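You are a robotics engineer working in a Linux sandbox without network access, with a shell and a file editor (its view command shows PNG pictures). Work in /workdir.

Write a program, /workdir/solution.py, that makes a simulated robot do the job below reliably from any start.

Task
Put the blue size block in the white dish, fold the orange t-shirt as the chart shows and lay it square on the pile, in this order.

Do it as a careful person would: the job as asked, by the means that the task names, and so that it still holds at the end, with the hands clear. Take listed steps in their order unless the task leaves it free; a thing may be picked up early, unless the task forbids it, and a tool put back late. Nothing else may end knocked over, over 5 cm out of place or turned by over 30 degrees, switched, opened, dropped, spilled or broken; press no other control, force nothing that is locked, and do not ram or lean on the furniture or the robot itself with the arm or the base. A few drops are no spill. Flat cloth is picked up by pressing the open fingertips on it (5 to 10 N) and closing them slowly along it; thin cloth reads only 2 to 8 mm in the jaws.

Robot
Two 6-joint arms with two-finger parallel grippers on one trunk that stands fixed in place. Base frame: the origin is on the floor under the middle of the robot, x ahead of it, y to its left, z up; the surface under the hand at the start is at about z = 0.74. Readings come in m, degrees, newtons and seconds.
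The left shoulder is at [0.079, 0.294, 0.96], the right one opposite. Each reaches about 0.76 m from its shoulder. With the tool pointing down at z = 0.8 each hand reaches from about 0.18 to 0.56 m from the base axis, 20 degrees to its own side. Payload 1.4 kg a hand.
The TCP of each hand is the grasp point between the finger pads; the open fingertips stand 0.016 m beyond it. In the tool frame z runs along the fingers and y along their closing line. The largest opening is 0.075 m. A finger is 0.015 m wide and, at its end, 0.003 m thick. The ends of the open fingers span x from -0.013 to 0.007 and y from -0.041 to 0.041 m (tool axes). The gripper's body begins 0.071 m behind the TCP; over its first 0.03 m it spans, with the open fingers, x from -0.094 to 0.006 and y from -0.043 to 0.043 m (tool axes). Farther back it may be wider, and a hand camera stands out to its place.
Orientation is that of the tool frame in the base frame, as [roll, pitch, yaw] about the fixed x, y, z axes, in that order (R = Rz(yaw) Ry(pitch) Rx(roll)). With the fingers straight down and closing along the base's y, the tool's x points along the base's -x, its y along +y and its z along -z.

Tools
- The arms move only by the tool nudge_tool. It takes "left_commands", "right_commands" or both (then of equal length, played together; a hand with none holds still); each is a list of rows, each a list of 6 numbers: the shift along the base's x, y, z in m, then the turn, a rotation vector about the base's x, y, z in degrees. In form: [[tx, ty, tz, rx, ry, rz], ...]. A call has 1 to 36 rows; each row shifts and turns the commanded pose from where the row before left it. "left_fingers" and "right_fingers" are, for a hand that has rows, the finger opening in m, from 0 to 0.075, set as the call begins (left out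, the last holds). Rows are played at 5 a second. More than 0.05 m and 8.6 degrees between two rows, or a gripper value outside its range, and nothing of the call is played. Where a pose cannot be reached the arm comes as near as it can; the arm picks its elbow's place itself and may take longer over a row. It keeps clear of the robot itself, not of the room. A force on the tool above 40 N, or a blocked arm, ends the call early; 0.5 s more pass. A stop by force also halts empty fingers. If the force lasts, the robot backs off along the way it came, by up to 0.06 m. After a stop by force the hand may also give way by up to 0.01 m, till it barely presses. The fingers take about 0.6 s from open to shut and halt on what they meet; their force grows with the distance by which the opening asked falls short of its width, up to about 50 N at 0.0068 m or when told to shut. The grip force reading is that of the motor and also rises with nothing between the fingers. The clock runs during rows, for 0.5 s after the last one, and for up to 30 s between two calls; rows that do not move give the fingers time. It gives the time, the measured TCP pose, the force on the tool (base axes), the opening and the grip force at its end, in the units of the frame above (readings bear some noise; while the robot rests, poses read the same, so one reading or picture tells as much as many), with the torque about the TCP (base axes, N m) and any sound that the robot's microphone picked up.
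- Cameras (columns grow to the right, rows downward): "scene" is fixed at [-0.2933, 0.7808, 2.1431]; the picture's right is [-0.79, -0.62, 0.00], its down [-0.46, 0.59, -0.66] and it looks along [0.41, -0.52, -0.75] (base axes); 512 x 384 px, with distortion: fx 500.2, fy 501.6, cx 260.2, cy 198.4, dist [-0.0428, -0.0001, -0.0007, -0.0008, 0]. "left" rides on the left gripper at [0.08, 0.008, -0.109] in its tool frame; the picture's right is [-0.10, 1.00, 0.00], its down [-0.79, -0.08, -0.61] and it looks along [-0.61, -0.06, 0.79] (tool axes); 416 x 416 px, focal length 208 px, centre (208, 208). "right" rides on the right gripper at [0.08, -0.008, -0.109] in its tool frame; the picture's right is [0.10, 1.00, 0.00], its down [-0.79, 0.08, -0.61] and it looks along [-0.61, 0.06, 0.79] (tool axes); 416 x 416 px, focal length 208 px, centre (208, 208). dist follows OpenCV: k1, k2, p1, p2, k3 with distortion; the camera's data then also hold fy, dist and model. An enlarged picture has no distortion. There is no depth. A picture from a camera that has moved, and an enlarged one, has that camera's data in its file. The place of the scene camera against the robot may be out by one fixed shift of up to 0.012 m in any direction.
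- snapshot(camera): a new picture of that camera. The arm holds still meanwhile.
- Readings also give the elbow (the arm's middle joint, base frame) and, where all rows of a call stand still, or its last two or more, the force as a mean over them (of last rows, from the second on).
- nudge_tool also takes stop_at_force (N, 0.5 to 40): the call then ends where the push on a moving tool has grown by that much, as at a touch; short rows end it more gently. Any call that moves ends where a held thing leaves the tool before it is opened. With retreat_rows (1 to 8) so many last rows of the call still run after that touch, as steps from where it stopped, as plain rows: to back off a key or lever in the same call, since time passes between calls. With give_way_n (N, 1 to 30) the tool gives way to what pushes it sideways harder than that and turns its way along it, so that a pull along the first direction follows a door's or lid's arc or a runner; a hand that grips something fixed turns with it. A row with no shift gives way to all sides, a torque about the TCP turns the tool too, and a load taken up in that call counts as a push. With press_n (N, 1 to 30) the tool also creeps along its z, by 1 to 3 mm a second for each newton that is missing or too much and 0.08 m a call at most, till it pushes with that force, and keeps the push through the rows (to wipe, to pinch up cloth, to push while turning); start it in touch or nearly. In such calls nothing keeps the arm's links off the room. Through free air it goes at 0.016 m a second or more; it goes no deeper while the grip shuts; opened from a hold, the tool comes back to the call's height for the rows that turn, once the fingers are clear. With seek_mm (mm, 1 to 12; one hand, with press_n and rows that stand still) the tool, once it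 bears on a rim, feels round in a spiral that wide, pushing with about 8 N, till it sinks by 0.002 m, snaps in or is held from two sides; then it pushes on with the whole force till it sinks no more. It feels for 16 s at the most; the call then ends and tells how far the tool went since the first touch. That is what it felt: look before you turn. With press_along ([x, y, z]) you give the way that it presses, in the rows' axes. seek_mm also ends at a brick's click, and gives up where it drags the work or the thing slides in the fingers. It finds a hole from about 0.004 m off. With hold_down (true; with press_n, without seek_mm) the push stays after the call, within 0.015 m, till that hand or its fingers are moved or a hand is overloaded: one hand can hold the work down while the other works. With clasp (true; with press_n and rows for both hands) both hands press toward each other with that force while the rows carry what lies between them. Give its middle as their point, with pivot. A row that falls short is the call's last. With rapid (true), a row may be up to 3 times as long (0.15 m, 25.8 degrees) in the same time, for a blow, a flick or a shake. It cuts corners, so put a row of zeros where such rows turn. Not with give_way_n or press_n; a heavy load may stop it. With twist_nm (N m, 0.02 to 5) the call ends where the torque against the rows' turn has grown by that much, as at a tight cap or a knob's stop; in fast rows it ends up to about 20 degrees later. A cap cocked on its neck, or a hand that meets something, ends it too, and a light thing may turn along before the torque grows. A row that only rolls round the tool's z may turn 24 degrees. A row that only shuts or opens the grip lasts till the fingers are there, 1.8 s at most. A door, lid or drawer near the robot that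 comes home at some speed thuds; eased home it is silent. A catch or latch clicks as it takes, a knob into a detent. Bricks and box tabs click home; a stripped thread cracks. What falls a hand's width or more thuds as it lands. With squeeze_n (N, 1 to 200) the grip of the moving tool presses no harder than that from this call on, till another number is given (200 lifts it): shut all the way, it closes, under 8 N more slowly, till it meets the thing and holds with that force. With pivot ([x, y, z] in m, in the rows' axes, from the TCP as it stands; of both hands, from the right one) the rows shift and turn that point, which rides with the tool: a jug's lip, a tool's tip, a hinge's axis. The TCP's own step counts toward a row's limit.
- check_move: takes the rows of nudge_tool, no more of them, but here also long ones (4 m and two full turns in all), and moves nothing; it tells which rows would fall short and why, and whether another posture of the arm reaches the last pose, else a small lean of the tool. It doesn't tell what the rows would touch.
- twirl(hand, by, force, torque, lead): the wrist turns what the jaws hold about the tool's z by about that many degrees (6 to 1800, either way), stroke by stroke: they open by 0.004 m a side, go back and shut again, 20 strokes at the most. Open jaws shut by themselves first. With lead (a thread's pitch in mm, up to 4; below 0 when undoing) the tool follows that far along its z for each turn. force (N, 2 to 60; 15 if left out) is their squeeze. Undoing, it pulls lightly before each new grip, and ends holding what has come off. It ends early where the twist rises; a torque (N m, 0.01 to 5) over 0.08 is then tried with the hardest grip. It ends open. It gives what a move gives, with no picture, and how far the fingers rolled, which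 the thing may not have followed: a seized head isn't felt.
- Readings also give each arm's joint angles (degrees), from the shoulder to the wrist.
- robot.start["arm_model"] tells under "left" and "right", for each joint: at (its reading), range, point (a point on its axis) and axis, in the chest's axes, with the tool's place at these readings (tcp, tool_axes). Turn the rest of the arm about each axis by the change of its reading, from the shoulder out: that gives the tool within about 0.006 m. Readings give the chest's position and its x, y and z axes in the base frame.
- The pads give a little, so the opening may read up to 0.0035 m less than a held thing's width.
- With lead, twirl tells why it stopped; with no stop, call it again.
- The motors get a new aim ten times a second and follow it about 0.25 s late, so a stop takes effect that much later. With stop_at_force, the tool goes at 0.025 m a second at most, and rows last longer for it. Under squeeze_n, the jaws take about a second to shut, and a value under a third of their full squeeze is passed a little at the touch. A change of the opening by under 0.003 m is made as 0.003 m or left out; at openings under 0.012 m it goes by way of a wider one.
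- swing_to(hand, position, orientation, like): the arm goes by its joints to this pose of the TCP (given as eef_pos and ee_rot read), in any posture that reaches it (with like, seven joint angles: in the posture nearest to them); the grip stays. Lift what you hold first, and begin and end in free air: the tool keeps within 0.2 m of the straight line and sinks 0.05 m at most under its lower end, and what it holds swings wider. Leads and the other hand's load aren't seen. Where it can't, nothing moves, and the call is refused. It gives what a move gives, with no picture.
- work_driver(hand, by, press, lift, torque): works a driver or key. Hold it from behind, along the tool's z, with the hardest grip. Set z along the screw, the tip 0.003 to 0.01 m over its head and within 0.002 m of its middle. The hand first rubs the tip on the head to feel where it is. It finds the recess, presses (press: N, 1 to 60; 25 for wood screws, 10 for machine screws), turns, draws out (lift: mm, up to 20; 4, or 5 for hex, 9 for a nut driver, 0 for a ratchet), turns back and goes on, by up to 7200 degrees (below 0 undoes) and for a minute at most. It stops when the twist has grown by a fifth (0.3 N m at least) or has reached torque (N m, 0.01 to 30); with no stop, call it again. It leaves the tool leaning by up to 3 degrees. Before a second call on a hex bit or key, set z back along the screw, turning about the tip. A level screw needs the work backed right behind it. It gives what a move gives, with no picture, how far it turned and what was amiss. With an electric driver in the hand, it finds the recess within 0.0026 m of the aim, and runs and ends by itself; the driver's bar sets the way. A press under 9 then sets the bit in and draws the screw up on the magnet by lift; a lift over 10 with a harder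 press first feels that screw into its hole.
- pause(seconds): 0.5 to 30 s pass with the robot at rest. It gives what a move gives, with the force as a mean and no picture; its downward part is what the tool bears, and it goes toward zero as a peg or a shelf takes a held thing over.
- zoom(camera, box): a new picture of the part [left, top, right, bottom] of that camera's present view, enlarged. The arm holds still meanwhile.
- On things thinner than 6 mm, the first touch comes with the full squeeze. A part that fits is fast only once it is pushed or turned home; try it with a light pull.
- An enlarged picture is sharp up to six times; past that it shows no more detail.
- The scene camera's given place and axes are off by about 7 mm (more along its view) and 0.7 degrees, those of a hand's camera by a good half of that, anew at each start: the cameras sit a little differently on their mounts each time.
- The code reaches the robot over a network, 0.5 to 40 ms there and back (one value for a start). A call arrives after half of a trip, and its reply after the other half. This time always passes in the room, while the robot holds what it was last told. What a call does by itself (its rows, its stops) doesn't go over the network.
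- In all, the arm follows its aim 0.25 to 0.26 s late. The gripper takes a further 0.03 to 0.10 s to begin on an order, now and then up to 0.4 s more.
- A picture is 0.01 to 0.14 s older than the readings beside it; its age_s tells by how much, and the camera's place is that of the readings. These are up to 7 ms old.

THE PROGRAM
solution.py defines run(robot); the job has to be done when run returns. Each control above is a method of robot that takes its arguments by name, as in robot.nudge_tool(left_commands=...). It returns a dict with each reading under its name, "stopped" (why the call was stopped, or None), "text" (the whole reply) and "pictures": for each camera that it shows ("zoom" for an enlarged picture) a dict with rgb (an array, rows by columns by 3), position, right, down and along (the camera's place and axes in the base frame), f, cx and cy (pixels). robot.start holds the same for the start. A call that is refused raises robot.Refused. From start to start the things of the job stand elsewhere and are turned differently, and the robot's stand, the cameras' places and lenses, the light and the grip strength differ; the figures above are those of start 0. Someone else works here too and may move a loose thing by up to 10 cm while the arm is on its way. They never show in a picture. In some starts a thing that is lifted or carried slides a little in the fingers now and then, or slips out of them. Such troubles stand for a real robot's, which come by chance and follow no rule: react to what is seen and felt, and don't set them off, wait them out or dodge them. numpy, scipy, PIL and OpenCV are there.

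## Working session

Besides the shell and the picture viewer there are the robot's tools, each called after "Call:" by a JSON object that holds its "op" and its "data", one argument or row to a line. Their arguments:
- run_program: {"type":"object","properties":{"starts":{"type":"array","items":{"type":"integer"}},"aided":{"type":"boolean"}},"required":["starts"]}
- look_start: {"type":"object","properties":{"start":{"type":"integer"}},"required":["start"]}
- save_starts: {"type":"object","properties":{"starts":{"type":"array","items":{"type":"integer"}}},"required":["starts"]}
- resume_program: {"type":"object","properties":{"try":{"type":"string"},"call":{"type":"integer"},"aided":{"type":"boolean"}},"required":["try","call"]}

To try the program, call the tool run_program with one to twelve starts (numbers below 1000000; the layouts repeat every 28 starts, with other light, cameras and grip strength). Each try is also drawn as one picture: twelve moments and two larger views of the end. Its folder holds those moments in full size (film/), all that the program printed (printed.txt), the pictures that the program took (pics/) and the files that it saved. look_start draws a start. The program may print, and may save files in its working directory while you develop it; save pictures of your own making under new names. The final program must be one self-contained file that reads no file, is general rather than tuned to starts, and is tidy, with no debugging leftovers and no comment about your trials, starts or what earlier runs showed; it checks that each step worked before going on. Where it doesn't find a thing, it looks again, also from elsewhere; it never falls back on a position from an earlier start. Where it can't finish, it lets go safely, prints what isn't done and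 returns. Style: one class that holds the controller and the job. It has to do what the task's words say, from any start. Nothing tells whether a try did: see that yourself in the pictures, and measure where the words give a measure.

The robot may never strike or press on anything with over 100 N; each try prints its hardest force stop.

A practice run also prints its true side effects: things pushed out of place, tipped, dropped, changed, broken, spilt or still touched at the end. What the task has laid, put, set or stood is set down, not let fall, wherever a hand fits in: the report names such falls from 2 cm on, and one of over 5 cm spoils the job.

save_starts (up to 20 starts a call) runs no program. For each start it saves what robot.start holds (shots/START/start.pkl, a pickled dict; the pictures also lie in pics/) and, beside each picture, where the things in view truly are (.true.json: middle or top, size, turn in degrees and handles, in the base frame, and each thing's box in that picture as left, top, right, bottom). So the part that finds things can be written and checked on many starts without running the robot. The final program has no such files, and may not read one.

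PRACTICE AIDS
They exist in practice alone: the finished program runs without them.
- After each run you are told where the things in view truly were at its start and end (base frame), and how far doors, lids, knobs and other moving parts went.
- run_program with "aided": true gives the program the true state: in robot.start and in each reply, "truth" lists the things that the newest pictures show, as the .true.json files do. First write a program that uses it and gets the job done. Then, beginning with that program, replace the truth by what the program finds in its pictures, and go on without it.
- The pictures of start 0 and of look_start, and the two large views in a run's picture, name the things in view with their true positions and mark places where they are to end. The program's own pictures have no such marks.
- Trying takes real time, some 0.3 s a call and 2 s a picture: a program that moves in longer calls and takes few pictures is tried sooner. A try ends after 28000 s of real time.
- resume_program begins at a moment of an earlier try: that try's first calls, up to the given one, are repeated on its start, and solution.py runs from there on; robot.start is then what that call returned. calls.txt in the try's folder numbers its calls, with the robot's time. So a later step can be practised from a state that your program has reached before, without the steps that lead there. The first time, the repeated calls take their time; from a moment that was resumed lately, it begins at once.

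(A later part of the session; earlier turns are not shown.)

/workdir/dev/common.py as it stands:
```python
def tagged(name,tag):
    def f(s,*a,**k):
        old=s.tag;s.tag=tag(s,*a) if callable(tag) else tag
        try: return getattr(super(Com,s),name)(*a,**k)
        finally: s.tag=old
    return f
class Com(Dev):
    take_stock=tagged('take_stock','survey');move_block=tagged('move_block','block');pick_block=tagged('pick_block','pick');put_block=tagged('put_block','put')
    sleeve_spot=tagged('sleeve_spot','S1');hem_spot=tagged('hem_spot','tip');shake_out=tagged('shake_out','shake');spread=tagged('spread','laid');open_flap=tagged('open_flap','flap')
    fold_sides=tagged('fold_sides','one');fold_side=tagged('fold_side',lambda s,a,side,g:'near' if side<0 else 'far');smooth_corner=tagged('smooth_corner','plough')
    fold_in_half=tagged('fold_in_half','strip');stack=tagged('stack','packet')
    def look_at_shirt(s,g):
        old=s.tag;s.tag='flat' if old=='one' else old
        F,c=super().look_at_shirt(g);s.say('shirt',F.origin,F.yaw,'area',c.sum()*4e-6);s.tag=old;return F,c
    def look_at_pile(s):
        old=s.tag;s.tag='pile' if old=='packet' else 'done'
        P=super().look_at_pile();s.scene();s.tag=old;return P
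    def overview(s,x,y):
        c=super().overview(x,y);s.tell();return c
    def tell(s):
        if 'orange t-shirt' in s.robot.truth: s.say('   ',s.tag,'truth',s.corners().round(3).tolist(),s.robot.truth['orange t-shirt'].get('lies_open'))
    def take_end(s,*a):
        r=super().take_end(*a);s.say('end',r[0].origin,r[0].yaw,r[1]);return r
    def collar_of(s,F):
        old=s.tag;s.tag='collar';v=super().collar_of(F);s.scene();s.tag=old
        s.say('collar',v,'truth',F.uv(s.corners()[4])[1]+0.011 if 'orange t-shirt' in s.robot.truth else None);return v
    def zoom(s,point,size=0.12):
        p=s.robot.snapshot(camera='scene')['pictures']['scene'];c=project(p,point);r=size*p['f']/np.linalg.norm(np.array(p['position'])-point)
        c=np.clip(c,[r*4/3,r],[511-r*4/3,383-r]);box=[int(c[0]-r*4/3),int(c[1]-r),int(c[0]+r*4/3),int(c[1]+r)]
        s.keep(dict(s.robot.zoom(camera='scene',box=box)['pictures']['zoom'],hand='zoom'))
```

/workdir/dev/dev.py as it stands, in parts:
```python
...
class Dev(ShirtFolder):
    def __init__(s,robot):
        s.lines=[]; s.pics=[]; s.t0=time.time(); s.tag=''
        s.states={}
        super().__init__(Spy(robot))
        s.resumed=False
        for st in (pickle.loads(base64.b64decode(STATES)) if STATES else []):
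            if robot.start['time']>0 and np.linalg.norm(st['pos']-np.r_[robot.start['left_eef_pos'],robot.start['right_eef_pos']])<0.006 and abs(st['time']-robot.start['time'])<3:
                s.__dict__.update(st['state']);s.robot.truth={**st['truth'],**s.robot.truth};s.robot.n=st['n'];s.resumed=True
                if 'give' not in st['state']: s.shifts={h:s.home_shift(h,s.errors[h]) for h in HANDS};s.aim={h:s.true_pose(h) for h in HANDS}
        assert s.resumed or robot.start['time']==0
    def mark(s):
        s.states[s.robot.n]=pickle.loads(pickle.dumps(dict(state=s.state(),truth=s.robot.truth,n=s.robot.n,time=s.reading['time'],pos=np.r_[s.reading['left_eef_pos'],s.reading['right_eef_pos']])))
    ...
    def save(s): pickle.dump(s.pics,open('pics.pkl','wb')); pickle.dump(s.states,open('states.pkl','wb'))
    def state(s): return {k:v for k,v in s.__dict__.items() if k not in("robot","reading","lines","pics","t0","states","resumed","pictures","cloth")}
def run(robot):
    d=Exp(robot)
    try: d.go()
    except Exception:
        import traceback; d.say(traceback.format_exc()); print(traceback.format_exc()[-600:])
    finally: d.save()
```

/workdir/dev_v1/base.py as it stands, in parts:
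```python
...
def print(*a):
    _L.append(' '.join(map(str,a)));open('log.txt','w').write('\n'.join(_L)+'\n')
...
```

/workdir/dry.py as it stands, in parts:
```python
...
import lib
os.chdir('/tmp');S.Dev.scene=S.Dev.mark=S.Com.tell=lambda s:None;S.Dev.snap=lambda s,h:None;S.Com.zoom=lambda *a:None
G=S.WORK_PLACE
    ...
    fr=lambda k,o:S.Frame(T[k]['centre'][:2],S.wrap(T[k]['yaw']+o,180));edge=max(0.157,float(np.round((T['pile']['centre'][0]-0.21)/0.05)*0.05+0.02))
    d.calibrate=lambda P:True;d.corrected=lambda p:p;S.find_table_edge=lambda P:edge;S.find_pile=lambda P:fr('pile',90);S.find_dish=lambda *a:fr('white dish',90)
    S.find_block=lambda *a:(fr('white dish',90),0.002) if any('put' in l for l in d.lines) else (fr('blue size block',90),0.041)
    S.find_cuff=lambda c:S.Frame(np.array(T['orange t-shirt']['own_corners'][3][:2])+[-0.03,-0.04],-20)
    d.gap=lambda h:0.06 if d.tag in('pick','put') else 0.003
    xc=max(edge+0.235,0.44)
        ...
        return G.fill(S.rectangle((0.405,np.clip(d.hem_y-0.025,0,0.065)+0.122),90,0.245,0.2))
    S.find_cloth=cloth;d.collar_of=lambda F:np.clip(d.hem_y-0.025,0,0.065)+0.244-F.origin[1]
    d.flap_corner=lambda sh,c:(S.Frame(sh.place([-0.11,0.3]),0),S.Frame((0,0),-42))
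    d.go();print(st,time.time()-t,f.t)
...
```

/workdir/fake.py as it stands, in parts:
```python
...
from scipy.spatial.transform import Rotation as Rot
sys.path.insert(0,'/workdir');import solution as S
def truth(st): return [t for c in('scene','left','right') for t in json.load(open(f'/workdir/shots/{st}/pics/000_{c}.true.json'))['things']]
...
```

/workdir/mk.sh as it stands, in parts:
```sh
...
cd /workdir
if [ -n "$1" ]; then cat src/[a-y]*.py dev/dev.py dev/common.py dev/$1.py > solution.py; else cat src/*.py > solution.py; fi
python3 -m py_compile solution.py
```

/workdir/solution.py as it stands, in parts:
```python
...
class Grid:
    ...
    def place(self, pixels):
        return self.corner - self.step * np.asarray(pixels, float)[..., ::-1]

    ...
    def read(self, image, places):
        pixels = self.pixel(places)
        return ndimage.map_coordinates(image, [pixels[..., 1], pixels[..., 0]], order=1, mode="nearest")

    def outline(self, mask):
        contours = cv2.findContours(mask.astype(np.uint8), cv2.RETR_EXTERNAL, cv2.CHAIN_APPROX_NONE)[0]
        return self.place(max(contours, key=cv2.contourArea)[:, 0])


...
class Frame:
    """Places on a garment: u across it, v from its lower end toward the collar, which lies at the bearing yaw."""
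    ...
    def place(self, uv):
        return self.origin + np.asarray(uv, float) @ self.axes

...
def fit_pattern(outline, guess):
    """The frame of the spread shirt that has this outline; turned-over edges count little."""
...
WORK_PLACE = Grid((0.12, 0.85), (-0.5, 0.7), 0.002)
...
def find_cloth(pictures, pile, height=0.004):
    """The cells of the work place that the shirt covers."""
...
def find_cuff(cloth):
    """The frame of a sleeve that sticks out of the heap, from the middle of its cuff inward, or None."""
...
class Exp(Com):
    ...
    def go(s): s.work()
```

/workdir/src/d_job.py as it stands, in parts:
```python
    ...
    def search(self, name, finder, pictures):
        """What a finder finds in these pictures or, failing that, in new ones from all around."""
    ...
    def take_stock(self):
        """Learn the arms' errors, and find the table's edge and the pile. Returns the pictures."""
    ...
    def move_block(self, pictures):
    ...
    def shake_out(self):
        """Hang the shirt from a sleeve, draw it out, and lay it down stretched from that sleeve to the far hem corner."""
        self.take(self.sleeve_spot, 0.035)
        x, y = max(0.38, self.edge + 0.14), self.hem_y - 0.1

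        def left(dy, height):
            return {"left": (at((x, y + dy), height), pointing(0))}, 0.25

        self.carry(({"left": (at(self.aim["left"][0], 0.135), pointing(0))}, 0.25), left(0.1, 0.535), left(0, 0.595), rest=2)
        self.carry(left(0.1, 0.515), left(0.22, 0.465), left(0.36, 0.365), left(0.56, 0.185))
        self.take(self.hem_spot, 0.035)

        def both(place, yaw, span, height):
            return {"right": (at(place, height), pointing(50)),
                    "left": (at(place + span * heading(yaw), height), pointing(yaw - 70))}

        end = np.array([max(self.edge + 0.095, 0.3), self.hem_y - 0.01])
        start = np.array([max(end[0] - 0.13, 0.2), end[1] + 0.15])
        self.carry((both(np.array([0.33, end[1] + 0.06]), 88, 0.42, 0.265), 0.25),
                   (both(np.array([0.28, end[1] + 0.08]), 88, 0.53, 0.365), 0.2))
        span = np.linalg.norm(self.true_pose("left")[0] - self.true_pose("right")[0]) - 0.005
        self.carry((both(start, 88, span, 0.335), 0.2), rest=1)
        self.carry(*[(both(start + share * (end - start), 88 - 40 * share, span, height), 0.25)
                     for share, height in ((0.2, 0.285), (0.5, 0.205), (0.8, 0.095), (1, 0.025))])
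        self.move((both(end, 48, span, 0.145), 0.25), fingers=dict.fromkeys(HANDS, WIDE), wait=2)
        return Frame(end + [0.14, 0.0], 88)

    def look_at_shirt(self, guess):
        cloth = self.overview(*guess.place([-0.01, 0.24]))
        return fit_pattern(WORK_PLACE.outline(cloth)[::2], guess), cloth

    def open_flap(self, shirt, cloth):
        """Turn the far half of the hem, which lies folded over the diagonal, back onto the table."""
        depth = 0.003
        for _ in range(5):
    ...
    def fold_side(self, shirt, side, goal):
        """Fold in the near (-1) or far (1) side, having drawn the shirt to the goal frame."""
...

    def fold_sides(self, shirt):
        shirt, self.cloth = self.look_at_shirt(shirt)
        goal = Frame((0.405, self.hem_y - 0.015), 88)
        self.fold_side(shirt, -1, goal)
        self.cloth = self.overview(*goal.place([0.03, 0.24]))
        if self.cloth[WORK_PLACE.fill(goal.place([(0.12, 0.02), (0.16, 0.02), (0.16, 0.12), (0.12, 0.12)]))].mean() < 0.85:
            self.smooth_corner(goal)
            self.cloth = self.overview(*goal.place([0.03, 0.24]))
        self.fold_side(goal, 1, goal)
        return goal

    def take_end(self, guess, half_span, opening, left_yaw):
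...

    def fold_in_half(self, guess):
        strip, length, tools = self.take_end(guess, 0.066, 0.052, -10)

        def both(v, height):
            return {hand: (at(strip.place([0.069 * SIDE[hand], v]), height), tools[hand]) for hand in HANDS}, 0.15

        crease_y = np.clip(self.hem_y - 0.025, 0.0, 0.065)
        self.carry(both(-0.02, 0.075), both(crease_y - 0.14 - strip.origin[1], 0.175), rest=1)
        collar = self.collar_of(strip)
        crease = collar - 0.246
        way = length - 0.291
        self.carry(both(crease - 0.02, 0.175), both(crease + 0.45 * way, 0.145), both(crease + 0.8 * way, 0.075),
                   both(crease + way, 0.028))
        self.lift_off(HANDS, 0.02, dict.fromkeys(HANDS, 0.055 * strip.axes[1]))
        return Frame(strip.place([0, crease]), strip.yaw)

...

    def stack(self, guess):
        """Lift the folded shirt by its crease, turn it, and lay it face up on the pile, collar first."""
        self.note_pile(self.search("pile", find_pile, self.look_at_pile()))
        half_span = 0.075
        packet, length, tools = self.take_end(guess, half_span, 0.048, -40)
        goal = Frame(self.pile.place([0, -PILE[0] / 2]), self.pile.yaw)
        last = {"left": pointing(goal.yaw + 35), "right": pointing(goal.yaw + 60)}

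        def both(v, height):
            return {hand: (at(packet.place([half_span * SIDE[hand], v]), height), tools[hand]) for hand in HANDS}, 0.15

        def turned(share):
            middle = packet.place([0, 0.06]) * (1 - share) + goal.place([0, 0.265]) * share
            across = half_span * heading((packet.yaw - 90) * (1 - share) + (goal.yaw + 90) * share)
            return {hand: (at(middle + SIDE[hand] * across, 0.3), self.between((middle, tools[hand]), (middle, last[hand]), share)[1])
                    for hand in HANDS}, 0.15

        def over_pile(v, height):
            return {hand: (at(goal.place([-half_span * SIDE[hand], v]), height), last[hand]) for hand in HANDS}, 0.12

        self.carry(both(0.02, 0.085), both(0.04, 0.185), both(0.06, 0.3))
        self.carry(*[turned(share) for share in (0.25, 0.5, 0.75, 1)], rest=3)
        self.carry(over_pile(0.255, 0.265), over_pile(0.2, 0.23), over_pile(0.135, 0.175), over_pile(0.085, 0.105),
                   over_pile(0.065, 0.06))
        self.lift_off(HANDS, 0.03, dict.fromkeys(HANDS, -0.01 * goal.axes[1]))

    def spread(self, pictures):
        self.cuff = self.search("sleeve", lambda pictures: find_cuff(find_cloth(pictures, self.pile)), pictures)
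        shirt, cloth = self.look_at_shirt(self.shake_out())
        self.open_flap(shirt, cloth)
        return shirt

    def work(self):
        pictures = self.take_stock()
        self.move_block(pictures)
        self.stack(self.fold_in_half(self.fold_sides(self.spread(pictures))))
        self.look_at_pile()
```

Call:
{"op": "run_program", "data": {
  "starts": [0,1,2,3,4,5,6,7,9,13,15,18],
  "aided": true
}}

```text
start 0: the program ran to its end; ended at 42 s after 25 calls; force stops 0; side effects: none; picture: runs/025_start0/film.png
truly, at the start (base frame, m): blue size block middle [0.284, -0.052, 0.791], turned -78.0 degrees; white dish top [0.57, -0.211, 0.744], turned -86.0 degrees; orange t-shirt middle [0.4, 0.198, 0.762], its own corners (two of the hem, then the upper outer ends) [[0.355, 0.185, 0.746], [0.371, 0.196, 0.741], [0.457, 0.143, 0.741], [0.287, 0.295, 0.743]], the middle of its top edge [0.463, 0.262, 0.742], 21% lying open; folded orange t-shirt middle [0.319, -0.051, 0.771], turned -83.0 degrees; folded orange t-shirt middle [0.331, -0.041, 0.75], turned -85.0 degrees; white dish middle [0.57, -0.211, 0.751], turned -86.0 degrees; folding chart middle [0.741, -0.091, 0.873], turned -92.0 degrees
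truly, at the end (base frame, m): blue size block middle [0.284, -0.052, 0.791], turned -78.0 degrees; white dish top [0.57, -0.211, 0.744], turned -86.0 degrees; orange t-shirt middle [0.4, 0.198, 0.762], its own corners (two of the hem, then the upper outer ends) [[0.355, 0.185, 0.746], [0.371, 0.196, 0.741], [0.457, 0.143, 0.741], [0.287, 0.295, 0.743]], the middle of its top edge [0.463, 0.262, 0.742], 21% lying open; folded orange t-shirt middle [0.319, -0.051, 0.771], turned -83.0 degrees; folded orange t-shirt middle [0.331, -0.041, 0.75], turned -85.0 degrees; white dish middle [0.57, -0.211, 0.751], turned -86.0 degrees; yellow cloth middle [0.377, 0.719, 0.757], its own corners [[0.457, 0.797, 0.743], [0.441, 0.756, 0.743], [0.286, 0.663, 0.743], [0.302, 0.802, 0.743]], 35% lying open
^^^^^
  File "solution.py", line 1109, in move
    s.mark()
    ~~~~~~^^
  File "solution.py", line 1103, in mark
    s.states[s.robot.n]=pickle.loads(pickle.dumps(dict(state=s.state(),truth=s.robot.truth,n=s.robot.n,time=s.reading['time'],pos=np.r_[s.reading['left_eef_pos'],s.reading['right_eef_pos']])))
                                     ~~~~~~~~~~~~^^^^^^^^^^^^^^^^^^^^^^^^^^^^^^^^^^^^^^^^^^^^^^^^^^^^^^^^^^^^^^^^^^^^^^^^^^^^^^^^^^^^^^^^^^^^^^^^^^^^^^^^^^^^^^^^^^^^^^^^^^^^^^^^^^^^^^^^^^^^^^
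_pickle.PicklingError: Can't pickle <class '<run_path>.Frame'>: import of module '<run_path>' failed

start 1: the program ran to its end; ended at 44 s after 25 calls; force stops 0; side effects: none; picture: runs/025_start1/film.png
truly, at the start (base frame, m): blue size block middle [0.288, -0.155, 0.791], turned -68.0 degrees; white dish top [0.55, -0.18, 0.744], turned -90.0 degrees; orange t-shirt middle [0.417, 0.228, 0.762], its own corners (two of the hem, then the upper outer ends) [[0.369, 0.227, 0.746], [0.388, 0.233, 0.741], [0.457, 0.159, 0.741], [0.332, 0.35, 0.744]], the middle of its top edge [0.494, 0.273, 0.742], 21% lying open; folded orange t-shirt middle [0.322, -0.149, 0.771], turned -73.0 degrees; folded orange t-shirt middle [0.331, -0.136, 0.75], turned -76.0 degrees; white dish middle [0.55, -0.18, 0.751], turned -90.0 degrees
truly, at the end (base frame, m): blue size block middle [0.288, -0.155, 0.791], turned -68.0 degrees; white dish top [0.55, -0.18, 0.744], turned -90.0 degrees; orange t-shirt middle [0.417, 0.228, 0.762], its own corners (two of the hem, then the upper outer ends) [[0.369, 0.227, 0.746], [0.388, 0.233, 0.741], [0.457, 0.159, 0.741], [0.332, 0.35, 0.744]], the middle of its top edge [0.494, 0.273, 0.742], 21% lying open; folded orange t-shirt middle [0.322, -0.149, 0.771], turned -73.0 degrees; folded orange t-shirt middle [0.331, -0.136, 0.75], turned -76.0 degrees; white dish middle [0.55, -0.18, 0.751], turned -90.0 degrees; yellow cloth middle [0.378, 0.719, 0.757], its own corners [[0.458, 0.797, 0.743], [0.441, 0.756, 0.743], [0.286, 0.663, 0.743], [0.302, 0.802, 0.743]], 35% lying open; folding chart middle [0.718, -0.077, 0.873], turned -91.0 degrees
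^^^^^
  File "solution.py", line 1109, in move
    s.mark()
    ~~~~~~^^
  File "solution.py", line 1103, in mark
    s.states[s.robot.n]=pickle.loads(pickle.dumps(dict(state=s.state(),truth=s.robot.truth,n=s.robot.n,time=s.reading['time'],pos=np.r_[s.reading['left_eef_pos'],s.reading['right_eef_pos']])))
                                     ~~~~~~~~~~~~^^^^^^^^^^^^^^^^^^^^^^^^^^^^^^^^^^^^^^^^^^^^^^^^^^^^^^^^^^^^^^^^^^^^^^^^^^^^^^^^^^^^^^^^^^^^^^^^^^^^^^^^^^^^^^^^^^^^^^^^^^^^^^^^^^^^^^^^^^^^^^
_pickle.PicklingError: Can't pickle <class '<run_path>.Frame'>: import of module '<run_path>' failed

start 2: the program ran to its end; ended at 43 s after 25 calls; force stops 0; side effects: none; picture: runs/025_start2/film.png
truly, at the start (base frame, m): blue size block middle [0.42, -0.168, 0.791], turned -93.0 degrees; white dish top [0.694, -0.183, 0.744], turned -83.0 degrees; orange t-shirt middle [0.589, 0.2, 0.762], its own corners (two of the hem, then the upper outer ends) [[0.545, 0.216, 0.746], [0.565, 0.216, 0.741], [0.603, 0.121, 0.741], [0.555, 0.345, 0.743]], the middle of its top edge [0.678, 0.215, 0.742], 21% lying open; folded orange t-shirt middle [0.454, -0.176, 0.771], turned -97.0 degrees; folded orange t-shirt middle [0.463, -0.18, 0.75], turned -100.0 degrees; white dish middle [0.694, -0.183, 0.751], turned -83.0 degrees
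truly, at the end (base frame, m): blue size block middle [0.42, -0.168, 0.791], turned -93.0 degrees; white dish top [0.694, -0.183, 0.744], turned -83.0 degrees; orange t-shirt middle [0.589, 0.2, 0.762], its own corners (two of the hem, then the upper outer ends) [[0.545, 0.216, 0.746], [0.565, 0.216, 0.741], [0.603, 0.121, 0.741], [0.555, 0.345, 0.743]], the middle of its top edge [0.678, 0.215, 0.742], 21% lying open; folded orange t-shirt middle [0.454, -0.176, 0.771], turned -97.0 degrees; folded orange t-shirt middle [0.463, -0.18, 0.75], turned -100.0 degrees; white dish middle [0.694, -0.183, 0.751], turned -83.0 degrees
^^^^^
  File "solution.py", line 1109, in move
    s.mark()
    ~~~~~~^^
  File "solution.py", line 1103, in mark
    s.states[s.robot.n]=pickle.loads(pickle.dumps(dict(state=s.state(),truth=s.robot.truth,n=s.robot.n,time=s.reading['time'],pos=np.r_[s.reading['left_eef_pos'],s.reading['right_eef_pos']])))
                                     ~~~~~~~~~~~~^^^^^^^^^^^^^^^^^^^^^^^^^^^^^^^^^^^^^^^^^^^^^^^^^^^^^^^^^^^^^^^^^^^^^^^^^^^^^^^^^^^^^^^^^^^^^^^^^^^^^^^^^^^^^^^^^^^^^^^^^^^^^^^^^^^^^^^^^^^^^^
_pickle.PicklingError: Can't pickle <class '<run_path>.Frame'>: import of module '<run_path>' failed

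start 3: the program ran to its end; ended at 40 s after 25 calls; force stops 0; side effects: none; picture: runs/025_start3/film.png
truly, at the start (base frame, m): blue size block middle [0.323, -0.114, 0.791], turned -70.0 degrees; white dish top [0.587, -0.16, 0.744], turned -79.0 degrees; orange t-shirt middle [0.353, 0.189, 0.762], its own corners (two of the hem, then the upper outer ends) [[0.307, 0.199, 0.746], [0.327, 0.201, 0.741], [0.376, 0.112, 0.741], [0.301, 0.328, 0.743]], the middle of its top edge [0.439, 0.214, 0.742], 21% lying open; folded orange t-shirt middle [0.357, -0.109, 0.771], turned -75.0 degrees; folded orange t-shirt middle [0.367, -0.096, 0.75], turned -78.0 degrees; white dish middle [0.587, -0.16, 0.751], turned -79.0 degrees
truly, at the end (base frame, m): blue size block middle [0.323, -0.114, 0.791], turned -70.0 degrees; white dish top [0.587, -0.16, 0.744], turned -79.0 degrees; orange t-shirt middle [0.353, 0.189, 0.762], its own corners (two of the hem, then the upper outer ends) [[0.307, 0.199, 0.746], [0.327, 0.201, 0.741], [0.376, 0.112, 0.741], [0.301, 0.328, 0.743]], the middle of its top edge [0.439, 0.214, 0.742], 21% lying open; folded orange t-shirt middle [0.357, -0.109, 0.771], turned -75.0 degrees; folded orange t-shirt middle [0.367, -0.096, 0.75], turned -78.0 degrees; white dish middle [0.587, -0.16, 0.751], turned -79.0 degrees; yellow cloth middle [0.427, 0.719, 0.757], its own corners [[0.507, 0.797, 0.743], [0.491, 0.756, 0.743], [0.336, 0.663, 0.743], [0.352, 0.802, 0.743]], 35% lying open; folding chart middle [0.765, -0.099, 0.873], turned -90.0 degrees
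^^^^^
  File "solution.py", line 1109, in move
    s.mark()
    ~~~~~~^^
  File "solution.py", line 1103, in mark
    s.states[s.robot.n]=pickle.loads(pickle.dumps(dict(state=s.state(),truth=s.robot.truth,n=s.robot.n,time=s.reading['time'],pos=np.r_[s.reading['left_eef_pos'],s.reading['right_eef_pos']])))
                                     ~~~~~~~~~~~~^^^^^^^^^^^^^^^^^^^^^^^^^^^^^^^^^^^^^^^^^^^^^^^^^^^^^^^^^^^^^^^^^^^^^^^^^^^^^^^^^^^^^^^^^^^^^^^^^^^^^^^^^^^^^^^^^^^^^^^^^^^^^^^^^^^^^^^^^^^^^^
_pickle.PicklingError: Can't pickle <class '<run_path>.Frame'>: import of module '<run_path>' failed

start 4: the program ran to its end; ended at 44 s after 25 calls; force stops 0; side effects: none; picture: runs/025_start4/film.png
truly, at the start (base frame, m): blue size block middle [0.293, -0.258, 0.791], turned -72.0 degrees; white dish top [0.56, -0.222, 0.744], turned -91.0 degrees; orange t-shirt middle [0.365, 0.081, 0.762], its own corners (two of the hem, then the upper outer ends) [[0.321, 0.098, 0.746], [0.341, 0.097, 0.741], [0.378, 0.002, 0.741], [0.332, 0.226, 0.743]], the middle of its top edge [0.454, 0.095, 0.742], 21% lying open; folded orange t-shirt middle [0.327, -0.253, 0.771], turned -77.0 degrees; folded orange t-shirt middle [0.338, -0.24, 0.75], turned -79.0 degrees; white dish middle [0.56, -0.222, 0.751], turned -91.0 degrees; folding chart middle [0.733, -0.221, 0.873], turned -93.0 degrees
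truly, at the end (base frame, m): blue size block middle [0.293, -0.258, 0.791], turned -72.0 degrees; white dish top [0.56, -0.222, 0.744], turned -91.0 degrees; orange t-shirt middle [0.365, 0.081, 0.762], its own corners (two of the hem, then the upper outer ends) [[0.321, 0.098, 0.746], [0.341, 0.097, 0.741], [0.378, 0.002, 0.741], [0.332, 0.226, 0.743]], the middle of its top edge [0.454, 0.095, 0.742], 21% lying open; folded orange t-shirt middle [0.327, -0.253, 0.771], turned -77.0 degrees; folded orange t-shirt middle [0.338, -0.24, 0.75], turned -79.0 degrees; white dish middle [0.56, -0.222, 0.751], turned -91.0 degrees; yellow cloth middle [0.378, 0.619, 0.757], its own corners [[0.458, 0.697, 0.743], [0.441, 0.656, 0.743], [0.286, 0.563, 0.743], [0.302, 0.702, 0.743]], 35% lying open; folding chart middle [0.733, -0.221, 0.873], turned -93.0 degrees
^^^^^
  File "solution.py", line 1109, in move
    s.mark()
    ~~~~~~^^
  File "solution.py", line 1103, in mark
    s.states[s.robot.n]=pickle.loads(pickle.dumps(dict(state=s.state(),truth=s.robot.truth,n=s.robot.n,time=s.reading['time'],pos=np.r_[s.reading['left_eef_pos'],s.reading['right_eef_pos']])))
                                     ~~~~~~~~~~~~^^^^^^^^^^^^^^^^^^^^^^^^^^^^^^^^^^^^^^^^^^^^^^^^^^^^^^^^^^^^^^^^^^^^^^^^^^^^^^^^^^^^^^^^^^^^^^^^^^^^^^^^^^^^^^^^^^^^^^^^^^^^^^^^^^^^^^^^^^^^^^
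_pickle.PicklingError: Can't pickle <class '<run_path>.Frame'>: import of module '<run_path>' failed

start 5: the program ran to its end; ended at 43 s after 25 calls; force stops 0; side effects: none; picture: runs/025_start5/film.png
truly, at the start (base frame, m): blue size block middle [0.279, -0.148, 0.791], turned -89.0 degrees; white dish top [0.54, -0.167, 0.744], turned -98.0 degrees; orange t-shirt middle [0.307, 0.169, 0.762], its own corners (two of the hem, then the upper outer ends) [[0.26, 0.161, 0.746], [0.278, 0.171, 0.741], [0.358, 0.107, 0.741], [0.206, 0.278, 0.743]], the middle of its top edge [0.376, 0.226, 0.742], 21% lying open; folded orange t-shirt middle [0.313, -0.154, 0.771], turned -94.0 degrees; folded orange t-shirt middle [0.323, -0.154, 0.75], turned -96.0 degrees; white dish middle [0.54, -0.167, 0.751], turned -98.0 degrees
truly, at the end (base frame, m): blue size block middle [0.279, -0.148, 0.791], turned -89.0 degrees; white dish top [0.54, -0.167, 0.744], turned -98.0 degrees; orange t-shirt middle [0.307, 0.169, 0.762], its own corners (two of the hem, then the upper outer ends) [[0.26, 0.161, 0.746], [0.278, 0.171, 0.741], [0.358, 0.107, 0.741], [0.206, 0.278, 0.743]], the middle of its top edge [0.376, 0.226, 0.742], 21% lying open; folded orange t-shirt middle [0.313, -0.154, 0.771], turned -94.0 degrees; folded orange t-shirt middle [0.323, -0.154, 0.75], turned -96.0 degrees; white dish middle [0.54, -0.167, 0.751], turned -98.0 degrees; yellow cloth middle [0.378, 0.719, 0.757], its own corners [[0.458, 0.797, 0.743], [0.441, 0.756, 0.743], [0.286, 0.663, 0.743], [0.302, 0.802, 0.743]], 35% lying open; folding chart middle [0.723, -0.01, 0.873], turned -90.0 degrees
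^^^^^
  File "solution.py", line 1109, in move
    s.mark()
    ~~~~~~^^
  File "solution.py", line 1103, in mark
    s.states[s.robot.n]=pickle.loads(pickle.dumps(dict(state=s.state(),truth=s.robot.truth,n=s.robot.n,time=s.reading['time'],pos=np.r_[s.reading['left_eef_pos'],s.reading['right_eef_pos']])))
                                     ~~~~~~~~~~~~^^^^^^^^^^^^^^^^^^^^^^^^^^^^^^^^^^^^^^^^^^^^^^^^^^^^^^^^^^^^^^^^^^^^^^^^^^^^^^^^^^^^^^^^^^^^^^^^^^^^^^^^^^^^^^^^^^^^^^^^^^^^^^^^^^^^^^^^^^^^^^
_pickle.PicklingError: Can't pickle <class '<run_path>.Frame'>: import of module '<run_path>' failed

start 6: the program ran to its end; ended at 42 s after 25 calls; force stops 0; side effects: none; picture: runs/025_start6/film.png
truly, at the start (base frame, m): blue size block middle [0.356, -0.117, 0.791], turned -87.0 degrees; white dish top [0.623, -0.213, 0.744], turned -68.0 degrees; orange t-shirt middle [0.477, 0.188, 0.762], its own corners (two of the hem, then the upper outer ends) [[0.43, 0.191, 0.746], [0.449, 0.196, 0.741], [0.511, 0.116, 0.741], [0.404, 0.317, 0.743]], the middle of its top edge [0.558, 0.226, 0.742], 21% lying open; folded orange t-shirt middle [0.39, -0.121, 0.771], turned -92.0 degrees; folded orange t-shirt middle [0.399, -0.12, 0.75], turned -95.0 degrees
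truly, at the end (base frame, m): blue size block middle [0.356, -0.117, 0.791], turned -87.0 degrees; white dish top [0.623, -0.213, 0.744], turned -68.0 degrees; orange t-shirt middle [0.477, 0.188, 0.762], its own corners (two of the hem, then the upper outer ends) [[0.43, 0.191, 0.746], [0.449, 0.196, 0.741], [0.511, 0.116, 0.741], [0.404, 0.317, 0.743]], the middle of its top edge [0.558, 0.226, 0.742], 21% lying open; folded orange t-shirt middle [0.39, -0.121, 0.771], turned -92.0 degrees; folded orange t-shirt middle [0.399, -0.12, 0.75], turned -95.0 degrees; white dish middle [0.623, -0.213, 0.751], turned -68.0 degrees; yellow cloth middle [0.478, 0.719, 0.757], its own corners [[0.558, 0.797, 0.743], [0.541, 0.756, 0.743], [0.386, 0.663, 0.743], [0.402, 0.802, 0.743]], 35% lying open
^^^^^
  File "solution.py", line 1109, in move
    s.mark()
    ~~~~~~^^
  File "solution.py", line 1103, in mark
    s.states[s.robot.n]=pickle.loads(pickle.dumps(dict(state=s.state(),truth=s.robot.truth,n=s.robot.n,time=s.reading['time'],pos=np.r_[s.reading['left_eef_pos'],s.reading['right_eef_pos']])))
                                     ~~~~~~~~~~~~^^^^^^^^^^^^^^^^^^^^^^^^^^^^^^^^^^^^^^^^^^^^^^^^^^^^^^^^^^^^^^^^^^^^^^^^^^^^^^^^^^^^^^^^^^^^^^^^^^^^^^^^^^^^^^^^^^^^^^^^^^^^^^^^^^^^^^^^^^^^^^
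_pickle.PicklingError: Can't pickle <class '<run_path>.Frame'>: import of module '<run_path>' failed

start 7: the program ran to its end; ended at 41 s after 25 calls; force stops 0; side effects: none; picture: runs/025_start7/film.png
truly, at the start (base frame, m): blue size block middle [0.348, -0.192, 0.791], turned -85.0 degrees; white dish top [0.622, -0.335, 0.744], turned -112.0 degrees; orange t-shirt middle [0.416, 0.055, 0.762], its own corners (two of the hem, then the upper outer ends) [[0.369, 0.053, 0.746], [0.387, 0.06, 0.741], [0.457, -0.014, 0.741], [0.33, 0.176, 0.744]], the middle of its top edge [0.492, 0.101, 0.742], 21% lying open; folded orange t-shirt middle [0.383, -0.195, 0.771], turned -90.0 degrees; folded orange t-shirt middle [0.392, -0.191, 0.75], turned -92.0 degrees
truly, at the end (base frame, m): blue size block middle [0.348, -0.192, 0.791], turned -85.0 degrees; white dish top [0.622, -0.335, 0.744], turned -112.0 degrees; orange t-shirt middle [0.416, 0.055, 0.762], its own corners (two of the hem, then the upper outer ends) [[0.369, 0.053, 0.746], [0.387, 0.06, 0.741], [0.457, -0.014, 0.741], [0.33, 0.176, 0.744]], the middle of its top edge [0.492, 0.101, 0.742], 21% lying open; folded orange t-shirt middle [0.383, -0.195, 0.771], turned -90.0 degrees; folded orange t-shirt middle [0.392, -0.191, 0.75], turned -92.0 degrees; white dish middle [0.622, -0.335, 0.751], turned -112.0 degrees; yellow cloth middle [0.477, 0.619, 0.757], its own corners [[0.557, 0.697, 0.743], [0.541, 0.656, 0.743], [0.386, 0.563, 0.743], [0.402, 0.702, 0.743]], 35% lying open; orange dusting brush middle [0.287, 0.735, 0.782], turned -90.0 degrees
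^^^^^
  File "solution.py", line 1109, in move
    s.mark()
    ~~~~~~^^
  File "solution.py", line 1103, in mark
    s.states[s.robot.n]=pickle.loads(pickle.dumps(dict(state=s.state(),truth=s.robot.truth,n=s.robot.n,time=s.reading['time'],pos=np.r_[s.reading['left_eef_pos'],s.reading['right_eef_pos']])))
                                     ~~~~~~~~~~~~^^^^^^^^^^^^^^^^^^^^^^^^^^^^^^^^^^^^^^^^^^^^^^^^^^^^^^^^^^^^^^^^^^^^^^^^^^^^^^^^^^^^^^^^^^^^^^^^^^^^^^^^^^^^^^^^^^^^^^^^^^^^^^^^^^^^^^^^^^^^^^
_pickle.PicklingError: Can't pickle <class '<run_path>.Frame'>: import of module '<run_path>' failed

start 9: the program ran to its end; ended at 42 s after 25 calls; force stops 0; side effects: none; picture: runs/025_start9/film.png
truly, at the start (base frame, m): blue size block middle [0.365, -0.237, 0.791], turned -83.0 degrees; white dish top [0.626, -0.211, 0.744], turned -81.0 degrees; orange t-shirt middle [0.509, 0.139, 0.762], its own corners (two of the hem, then the upper outer ends) [[0.462, 0.133, 0.746], [0.48, 0.141, 0.741], [0.556, 0.074, 0.741], [0.413, 0.252, 0.744]], the middle of its top edge [0.581, 0.191, 0.742], 21% lying open; folded orange t-shirt middle [0.399, -0.239, 0.771], turned -88.0 degrees; folded orange t-shirt middle [0.408, -0.234, 0.75], turned -91.0 degrees; white dish middle [0.626, -0.211, 0.751], turned -81.0 degrees
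truly, at the end (base frame, m): blue size block middle [0.365, -0.237, 0.791], turned -83.0 degrees; white dish top [0.626, -0.211, 0.744], turned -81.0 degrees; orange t-shirt middle [0.509, 0.139, 0.762], its own corners (two of the hem, then the upper outer ends) [[0.462, 0.133, 0.746], [0.48, 0.141, 0.741], [0.556, 0.074, 0.741], [0.413, 0.252, 0.744]], the middle of its top edge [0.581, 0.191, 0.742], 21% lying open; folded orange t-shirt middle [0.399, -0.239, 0.771], turned -88.0 degrees; folded orange t-shirt middle [0.408, -0.234, 0.75], turned -91.0 degrees; white dish middle [0.626, -0.211, 0.751], turned -81.0 degrees; yellow cloth middle [0.477, 0.619, 0.757], its own corners [[0.557, 0.697, 0.743], [0.541, 0.656, 0.743], [0.386, 0.563, 0.743], [0.402, 0.702, 0.743]], 35% lying open; orange dusting brush middle [0.287, 0.735, 0.782], turned -90.0 degrees; folding chart middle [0.809, -0.208, 0.873], turned -89.0 degrees
^^^^^
  File "solution.py", line 1109, in move
    s.mark()
    ~~~~~~^^
  File "solution.py", line 1103, in mark
    s.states[s.robot.n]=pickle.loads(pickle.dumps(dict(state=s.state(),truth=s.robot.truth,n=s.robot.n,time=s.reading['time'],pos=np.r_[s.reading['left_eef_pos'],s.reading['right_eef_pos']])))
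                                     ~~~~~~~~~~~~^^^^^^^^^^^^^^^^^^^^^^^^^^^^^^^^^^^^^^^^^^^^^^^^^^^^^^^^^^^^^^^^^^^^^^^^^^^^^^^^^^^^^^^^^^^^^^^^^^^^^^^^^^^^^^^^^^^^^^^^^^^^^^^^^^^^^^^^^^^^^^
_pickle.PicklingError: Can't pickle <class '<run_path>.Frame'>: import of module '<run_path>' failed

start 13: the program ran to its end; ended at 44 s after 25 calls; force stops 0; side effects: none; picture: runs/025_start13/film.png
truly, at the start (base frame, m): blue size block middle [0.273, -0.178, 0.791], turned -76.0 degrees; white dish top [0.546, -0.32, 0.744], turned -111.0 degrees; orange t-shirt middle [0.404, 0.058, 0.762], its own corners (two of the hem, then the upper outer ends) [[0.357, 0.066, 0.746], [0.377, 0.069, 0.741], [0.431, -0.017, 0.741], [0.345, 0.194, 0.743]], the middle of its top edge [0.488, 0.088, 0.742], 21% lying open; folded orange t-shirt middle [0.308, -0.176, 0.771], turned -80.0 degrees; folded orange t-shirt middle [0.319, -0.164, 0.75], turned -83.0 degrees; white dish middle [0.546, -0.32, 0.751], turned -111.0 degrees
truly, at the end (base frame, m): blue size block middle [0.273, -0.178, 0.791], turned -76.0 degrees; white dish top [0.546, -0.32, 0.744], turned -111.0 degrees; orange t-shirt middle [0.404, 0.058, 0.762], its own corners (two of the hem, then the upper outer ends) [[0.357, 0.066, 0.746], [0.377, 0.069, 0.741], [0.431, -0.017, 0.741], [0.345, 0.194, 0.743]], the middle of its top edge [0.488, 0.088, 0.742], 21% lying open; folded orange t-shirt middle [0.308, -0.176, 0.771], turned -80.0 degrees; folded orange t-shirt middle [0.319, -0.164, 0.75], turned -83.0 degrees; white dish middle [0.546, -0.32, 0.751], turned -111.0 degrees; yellow cloth middle [0.378, 0.619, 0.757], its own corners [[0.458, 0.697, 0.743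], [0.441, 0.656, 0.743], [0.286, 0.563, 0.743], [0.302, 0.702, 0.743]], 35% lying open; folding chart middle [0.722, -0.146, 0.873], turned -89.0 degrees
^^^^^
  File "solution.py", line 1109, in move
    s.mark()
    ~~~~~~^^
  File "solution.py", line 1103, in mark
    s.states[s.robot.n]=pickle.loads(pickle.dumps(dict(state=s.state(),truth=s.robot.truth,n=s.robot.n,time=s.reading['time'],pos=np.r_[s.reading['left_eef_pos'],s.reading['right_eef_pos']])))
                                     ~~~~~~~~~~~~^^^^^^^^^^^^^^^^^^^^^^^^^^^^^^^^^^^^^^^^^^^^^^^^^^^^^^^^^^^^^^^^^^^^^^^^^^^^^^^^^^^^^^^^^^^^^^^^^^^^^^^^^^^^^^^^^^^^^^^^^^^^^^^^^^^^^^^^^^^^^^
_pickle.PicklingError: Can't pickle <class '<run_path>.Frame'>: import of module '<run_path>' failed

start 15: the program ran to its end; ended at 44 s after 25 calls; force stops 0; side effects: none; picture: runs/025_start15/film.png
truly, at the start (base frame, m): blue size block middle [0.344, -0.218, 0.791], turned -73.0 degrees; white dish top [0.6, -0.28, 0.744], turned -90.0 degrees; orange t-shirt middle [0.347, 0.112, 0.762], its own corners (two of the hem, then the upper outer ends) [[0.3, 0.11, 0.746], [0.318, 0.116, 0.741], [0.389, 0.044, 0.741], [0.26, 0.232, 0.744]], the middle of its top edge [0.423, 0.159, 0.742], 21% lying open; folded orange t-shirt middle [0.378, -0.214, 0.771], turned -77.0 degrees; folded orange t-shirt middle [0.389, -0.201, 0.75], turned -80.0 degrees; white dish middle [0.6, -0.28, 0.751], turned -90.0 degrees
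truly, at the end (base frame, m): blue size block middle [0.344, -0.218, 0.791], turned -73.0 degrees; white dish top [0.6, -0.28, 0.744], turned -90.0 degrees; orange t-shirt middle [0.347, 0.112, 0.762], its own corners (two of the hem, then the upper outer ends) [[0.3, 0.11, 0.746], [0.318, 0.116, 0.741], [0.389, 0.044, 0.741], [0.26, 0.232, 0.744]], the middle of its top edge [0.423, 0.159, 0.742], 21% lying open; folded orange t-shirt middle [0.378, -0.214, 0.771], turned -77.0 degrees; folded orange t-shirt middle [0.389, -0.201, 0.75], turned -80.0 degrees; white dish middle [0.6, -0.28, 0.751], turned -90.0 degrees; yellow cloth middle [0.428, 0.619, 0.757], its own corners [[0.508, 0.697, 0.743], [0.491, 0.656, 0.743], [0.336, 0.563, 0.743], [0.352, 0.702, 0.743]], 35% lying open
^^^^^
  File "solution.py", line 1109, in move
    s.mark()
    ~~~~~~^^
  File "solution.py", line 1103, in mark
    s.states[s.robot.n]=pickle.loads(pickle.dumps(dict(state=s.state(),truth=s.robot.truth,n=s.robot.n,time=s.reading['time'],pos=np.r_[s.reading['left_eef_pos'],s.reading['right_eef_pos']])))
                                     ~~~~~~~~~~~~^^^^^^^^^^^^^^^^^^^^^^^^^^^^^^^^^^^^^^^^^^^^^^^^^^^^^^^^^^^^^^^^^^^^^^^^^^^^^^^^^^^^^^^^^^^^^^^^^^^^^^^^^^^^^^^^^^^^^^^^^^^^^^^^^^^^^^^^^^^^^^
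_pickle.PicklingError: Can't pickle <class '<run_path>.Frame'>: import of module '<run_path>' failed

start 18: the program ran to its end; ended at 42 s after 25 calls; force stops 0; side effects: none; picture: runs/025_start18/film.png
truly, at the start (base frame, m): blue size block middle [0.427, -0.051, 0.791], turned -102.0 degrees; white dish top [0.7, -0.203, 0.744], turned -91.0 degrees; orange t-shirt middle [0.532, 0.275, 0.762], its own corners (two of the hem, then the upper outer ends) [[0.488, 0.257, 0.746], [0.504, 0.269, 0.741], [0.595, 0.225, 0.741], [0.409, 0.358, 0.743]], the middle of its top edge [0.587, 0.345, 0.742], 21% lying open; folded orange t-shirt middle [0.459, -0.064, 0.771], turned -106.0 degrees; folded orange t-shirt middle [0.469, -0.064, 0.75], turned -109.0 degrees
truly, at the end (base frame, m): blue size block middle [0.427, -0.051, 0.791], turned -102.0 degrees; white dish top [0.7, -0.203, 0.744], turned -91.0 degrees; orange t-shirt middle [0.532, 0.275, 0.762], its own corners (two of the hem, then the upper outer ends) [[0.488, 0.257, 0.746], [0.504, 0.269, 0.741], [0.595, 0.225, 0.741], [0.409, 0.358, 0.743]], the middle of its top edge [0.587, 0.345, 0.742], 21% lying open; folded orange t-shirt middle [0.459, -0.064, 0.771], turned -106.0 degrees; folded orange t-shirt middle [0.469, -0.064, 0.75], turned -109.0 degrees; white dish middle [0.7, -0.203, 0.751], turned -91.0 degrees
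^^^^^
  File "solution.py", line 1109, in move
    s.mark()
    ~~~~~~^^
  File "solution.py", line 1103, in mark
    s.states[s.robot.n]=pickle.loads(pickle.dumps(dict(state=s.state(),truth=s.robot.truth,n=s.robot.n,time=s.reading['time'],pos=np.r_[s.reading['left_eef_pos'],s.reading['right_eef_pos']])))
                                     ~~~~~~~~~~~~^^^^^^^^^^^^^^^^^^^^^^^^^^^^^^^^^^^^^^^^^^^^^^^^^^^^^^^^^^^^^^^^^^^^^^^^^^^^^^^^^^^^^^^^^^^^^^^^^^^^^^^^^^^^^^^^^^^^^^^^^^^^^^^^^^^^^^^^^^^^^^
_pickle.PicklingError: Can't pickle <class '<run_path>.Frame'>: import of module '<run_path>' failed
```

```bash
cd /workdir && python3 - <<'EOF'
s=open('dev/dev.py').read()
s=s.replace('''def state(s): return {k:v for k,v''','''def state(s): return {k:(('Frame',v.origin,v.yaw) if isinstance(v,Frame) else v) for k,v''')
s=s.replace("s.__dict__.update(st['state']);","s.__dict__.update({k:Frame(*v[1:]) if isinstance(v,tuple) and isinstance(v[0],str) else v for k,v in st['state'].items()});")
s=s.replace("print(traceback.format_exc()[-600:])","print(traceback.format_exc().strip().split('\\n')[-1][:150])")
open('dev/dev.py','w').write(s)
s=open('src/d_job.py').read()
s=s.replace('''        return Frame(end + [0.14, 0.0], 88)

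    def look_at_shirt(self, guess):
        cloth = self.overview(*guess.place([-0.01, 0.24]))
        return fit_pattern(WORK_PLACE.outline(cloth)[::2], guess), cloth

    def open_flap(self, shirt, cloth):
        """Turn the far half of the hem, which lies folded over the diagonal, back onto the table."""
''','''        self.shirt = Frame(end + [0.14, 0.0], 88)

    def look_at_shirt(self):
        cloth = self.overview(*self.shirt.place([-0.01, 0.24]))
        self.shirt = fit_pattern(WORK_PLACE.outline(cloth)[::2], self.shirt)
        return self.shirt, cloth

    def open_flap(self):
        """Turn the far half of the hem, which lies folded over the diagonal, back onto the table."""
        shirt, cloth = self.look_at_shirt()
''')
s=s.replace('''    def fold_sides(self, shirt):
        shirt, self.cloth = self.look_at_shirt(shirt)
        goal = Frame((0.405, self.hem_y - 0.015), 88)
        self.fold_side(shirt, -1, goal)
''','''    def fold_near_side(self):
        shirt, self.cloth = self.look_at_shirt()
        self.shirt = Frame((0.405, self.hem_y - 0.015), 88)
        self.fold_side(shirt, -1, self.shirt)

    def fold_far_side(self):
        goal = self.shirt
''').replace('''        self.fold_side(goal, 1, goal)
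        return goal
''','''        self.fold_side(goal, 1, goal)
''')
s=s.replace('def fold_in_half(self, guess):','def fold_in_half(self):').replace('self.take_end(guess,','self.take_end(self.shirt,').replace('def stack(self, guess):','def stack(self):')
s=s.replace('        return Frame(strip.place([0, crease]), strip.yaw)','        self.shirt = Frame(strip.place([0, crease]), strip.yaw)')
s=s[:s.index('    def spread(self, pictures):')]+'''    def work(self):
        pictures = self.take_stock()
        self.move_block(pictures)
        self.cuff = self.search("sleeve", lambda pictures: find_cuff(find_cloth(pictures, self.pile)), pictures)
        for step in (self.shake_out, self.open_flap, self.fold_near_side, self.fold_far_side, self.fold_in_half, self.stack):
            step()
        self.look_at_pile()
'''
open('src/d_job.py','w').write(s)
s=open('dev/common.py').read()
s=s.replace("spread=tagged('spread','laid');","").replace("fold_sides=tagged('fold_sides','one');","fold_near_side=tagged('fold_near_side','flat');fold_far_side=tagged('fold_far_side','one');")
s=s.replace('''    def look_at_shirt(s,g):
        old=s.tag;s.tag='flat' if old=='one' else old
        F,c=super().look_at_shirt(g)''','''    def look_at_shirt(s):
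        old=s.tag;s.tag='laid' if old=='flap' else old
        F,c=super().look_at_shirt()''')
s=s.replace('''        finally: s.tag=old
''','''        finally: s.tag=old;s.mark()
''')
open('dev/common.py','w').write(s)
s=open('fake.py').read()
s=s.replace("sys.path.insert(0,'/workdir');import solution as S","""import types
S=types.ModuleType('<run_path>');exec(compile(open('/workdir/solution.py').read(),'solution.py','exec'),S.__dict__)""")
open('fake.py','w').write(s)
s=open('dry.py').read()
s=s.replace("S.Dev.scene=S.Dev.mark=S.Com.tell","S.Dev.scene=S.Com.tell").replace("d.calibrate=lambda P:True;d.corrected=lambda p:p","S.Dev.calibrate=lambda s,P:True;S.Dev.corrected=lambda s,p:p").replace("d.gap=lambda h:","S.Dev.gap=lambda s,h:").replace("d.collar_of=lambda F:","S.Exp.collar_of=lambda s,F:").replace("d.flap_corner=lambda sh,c:","S.Exp.flap_corner=lambda s,sh,c:").replace("d.go();","d.go();d.save();")
open('dry.py','w').write(s)
EOF
./mk.sh e16 && python3 dry.py 9 2>&1 | cut -c1-170
```

```text
9 11.853283643722534 179.50000000000003
```

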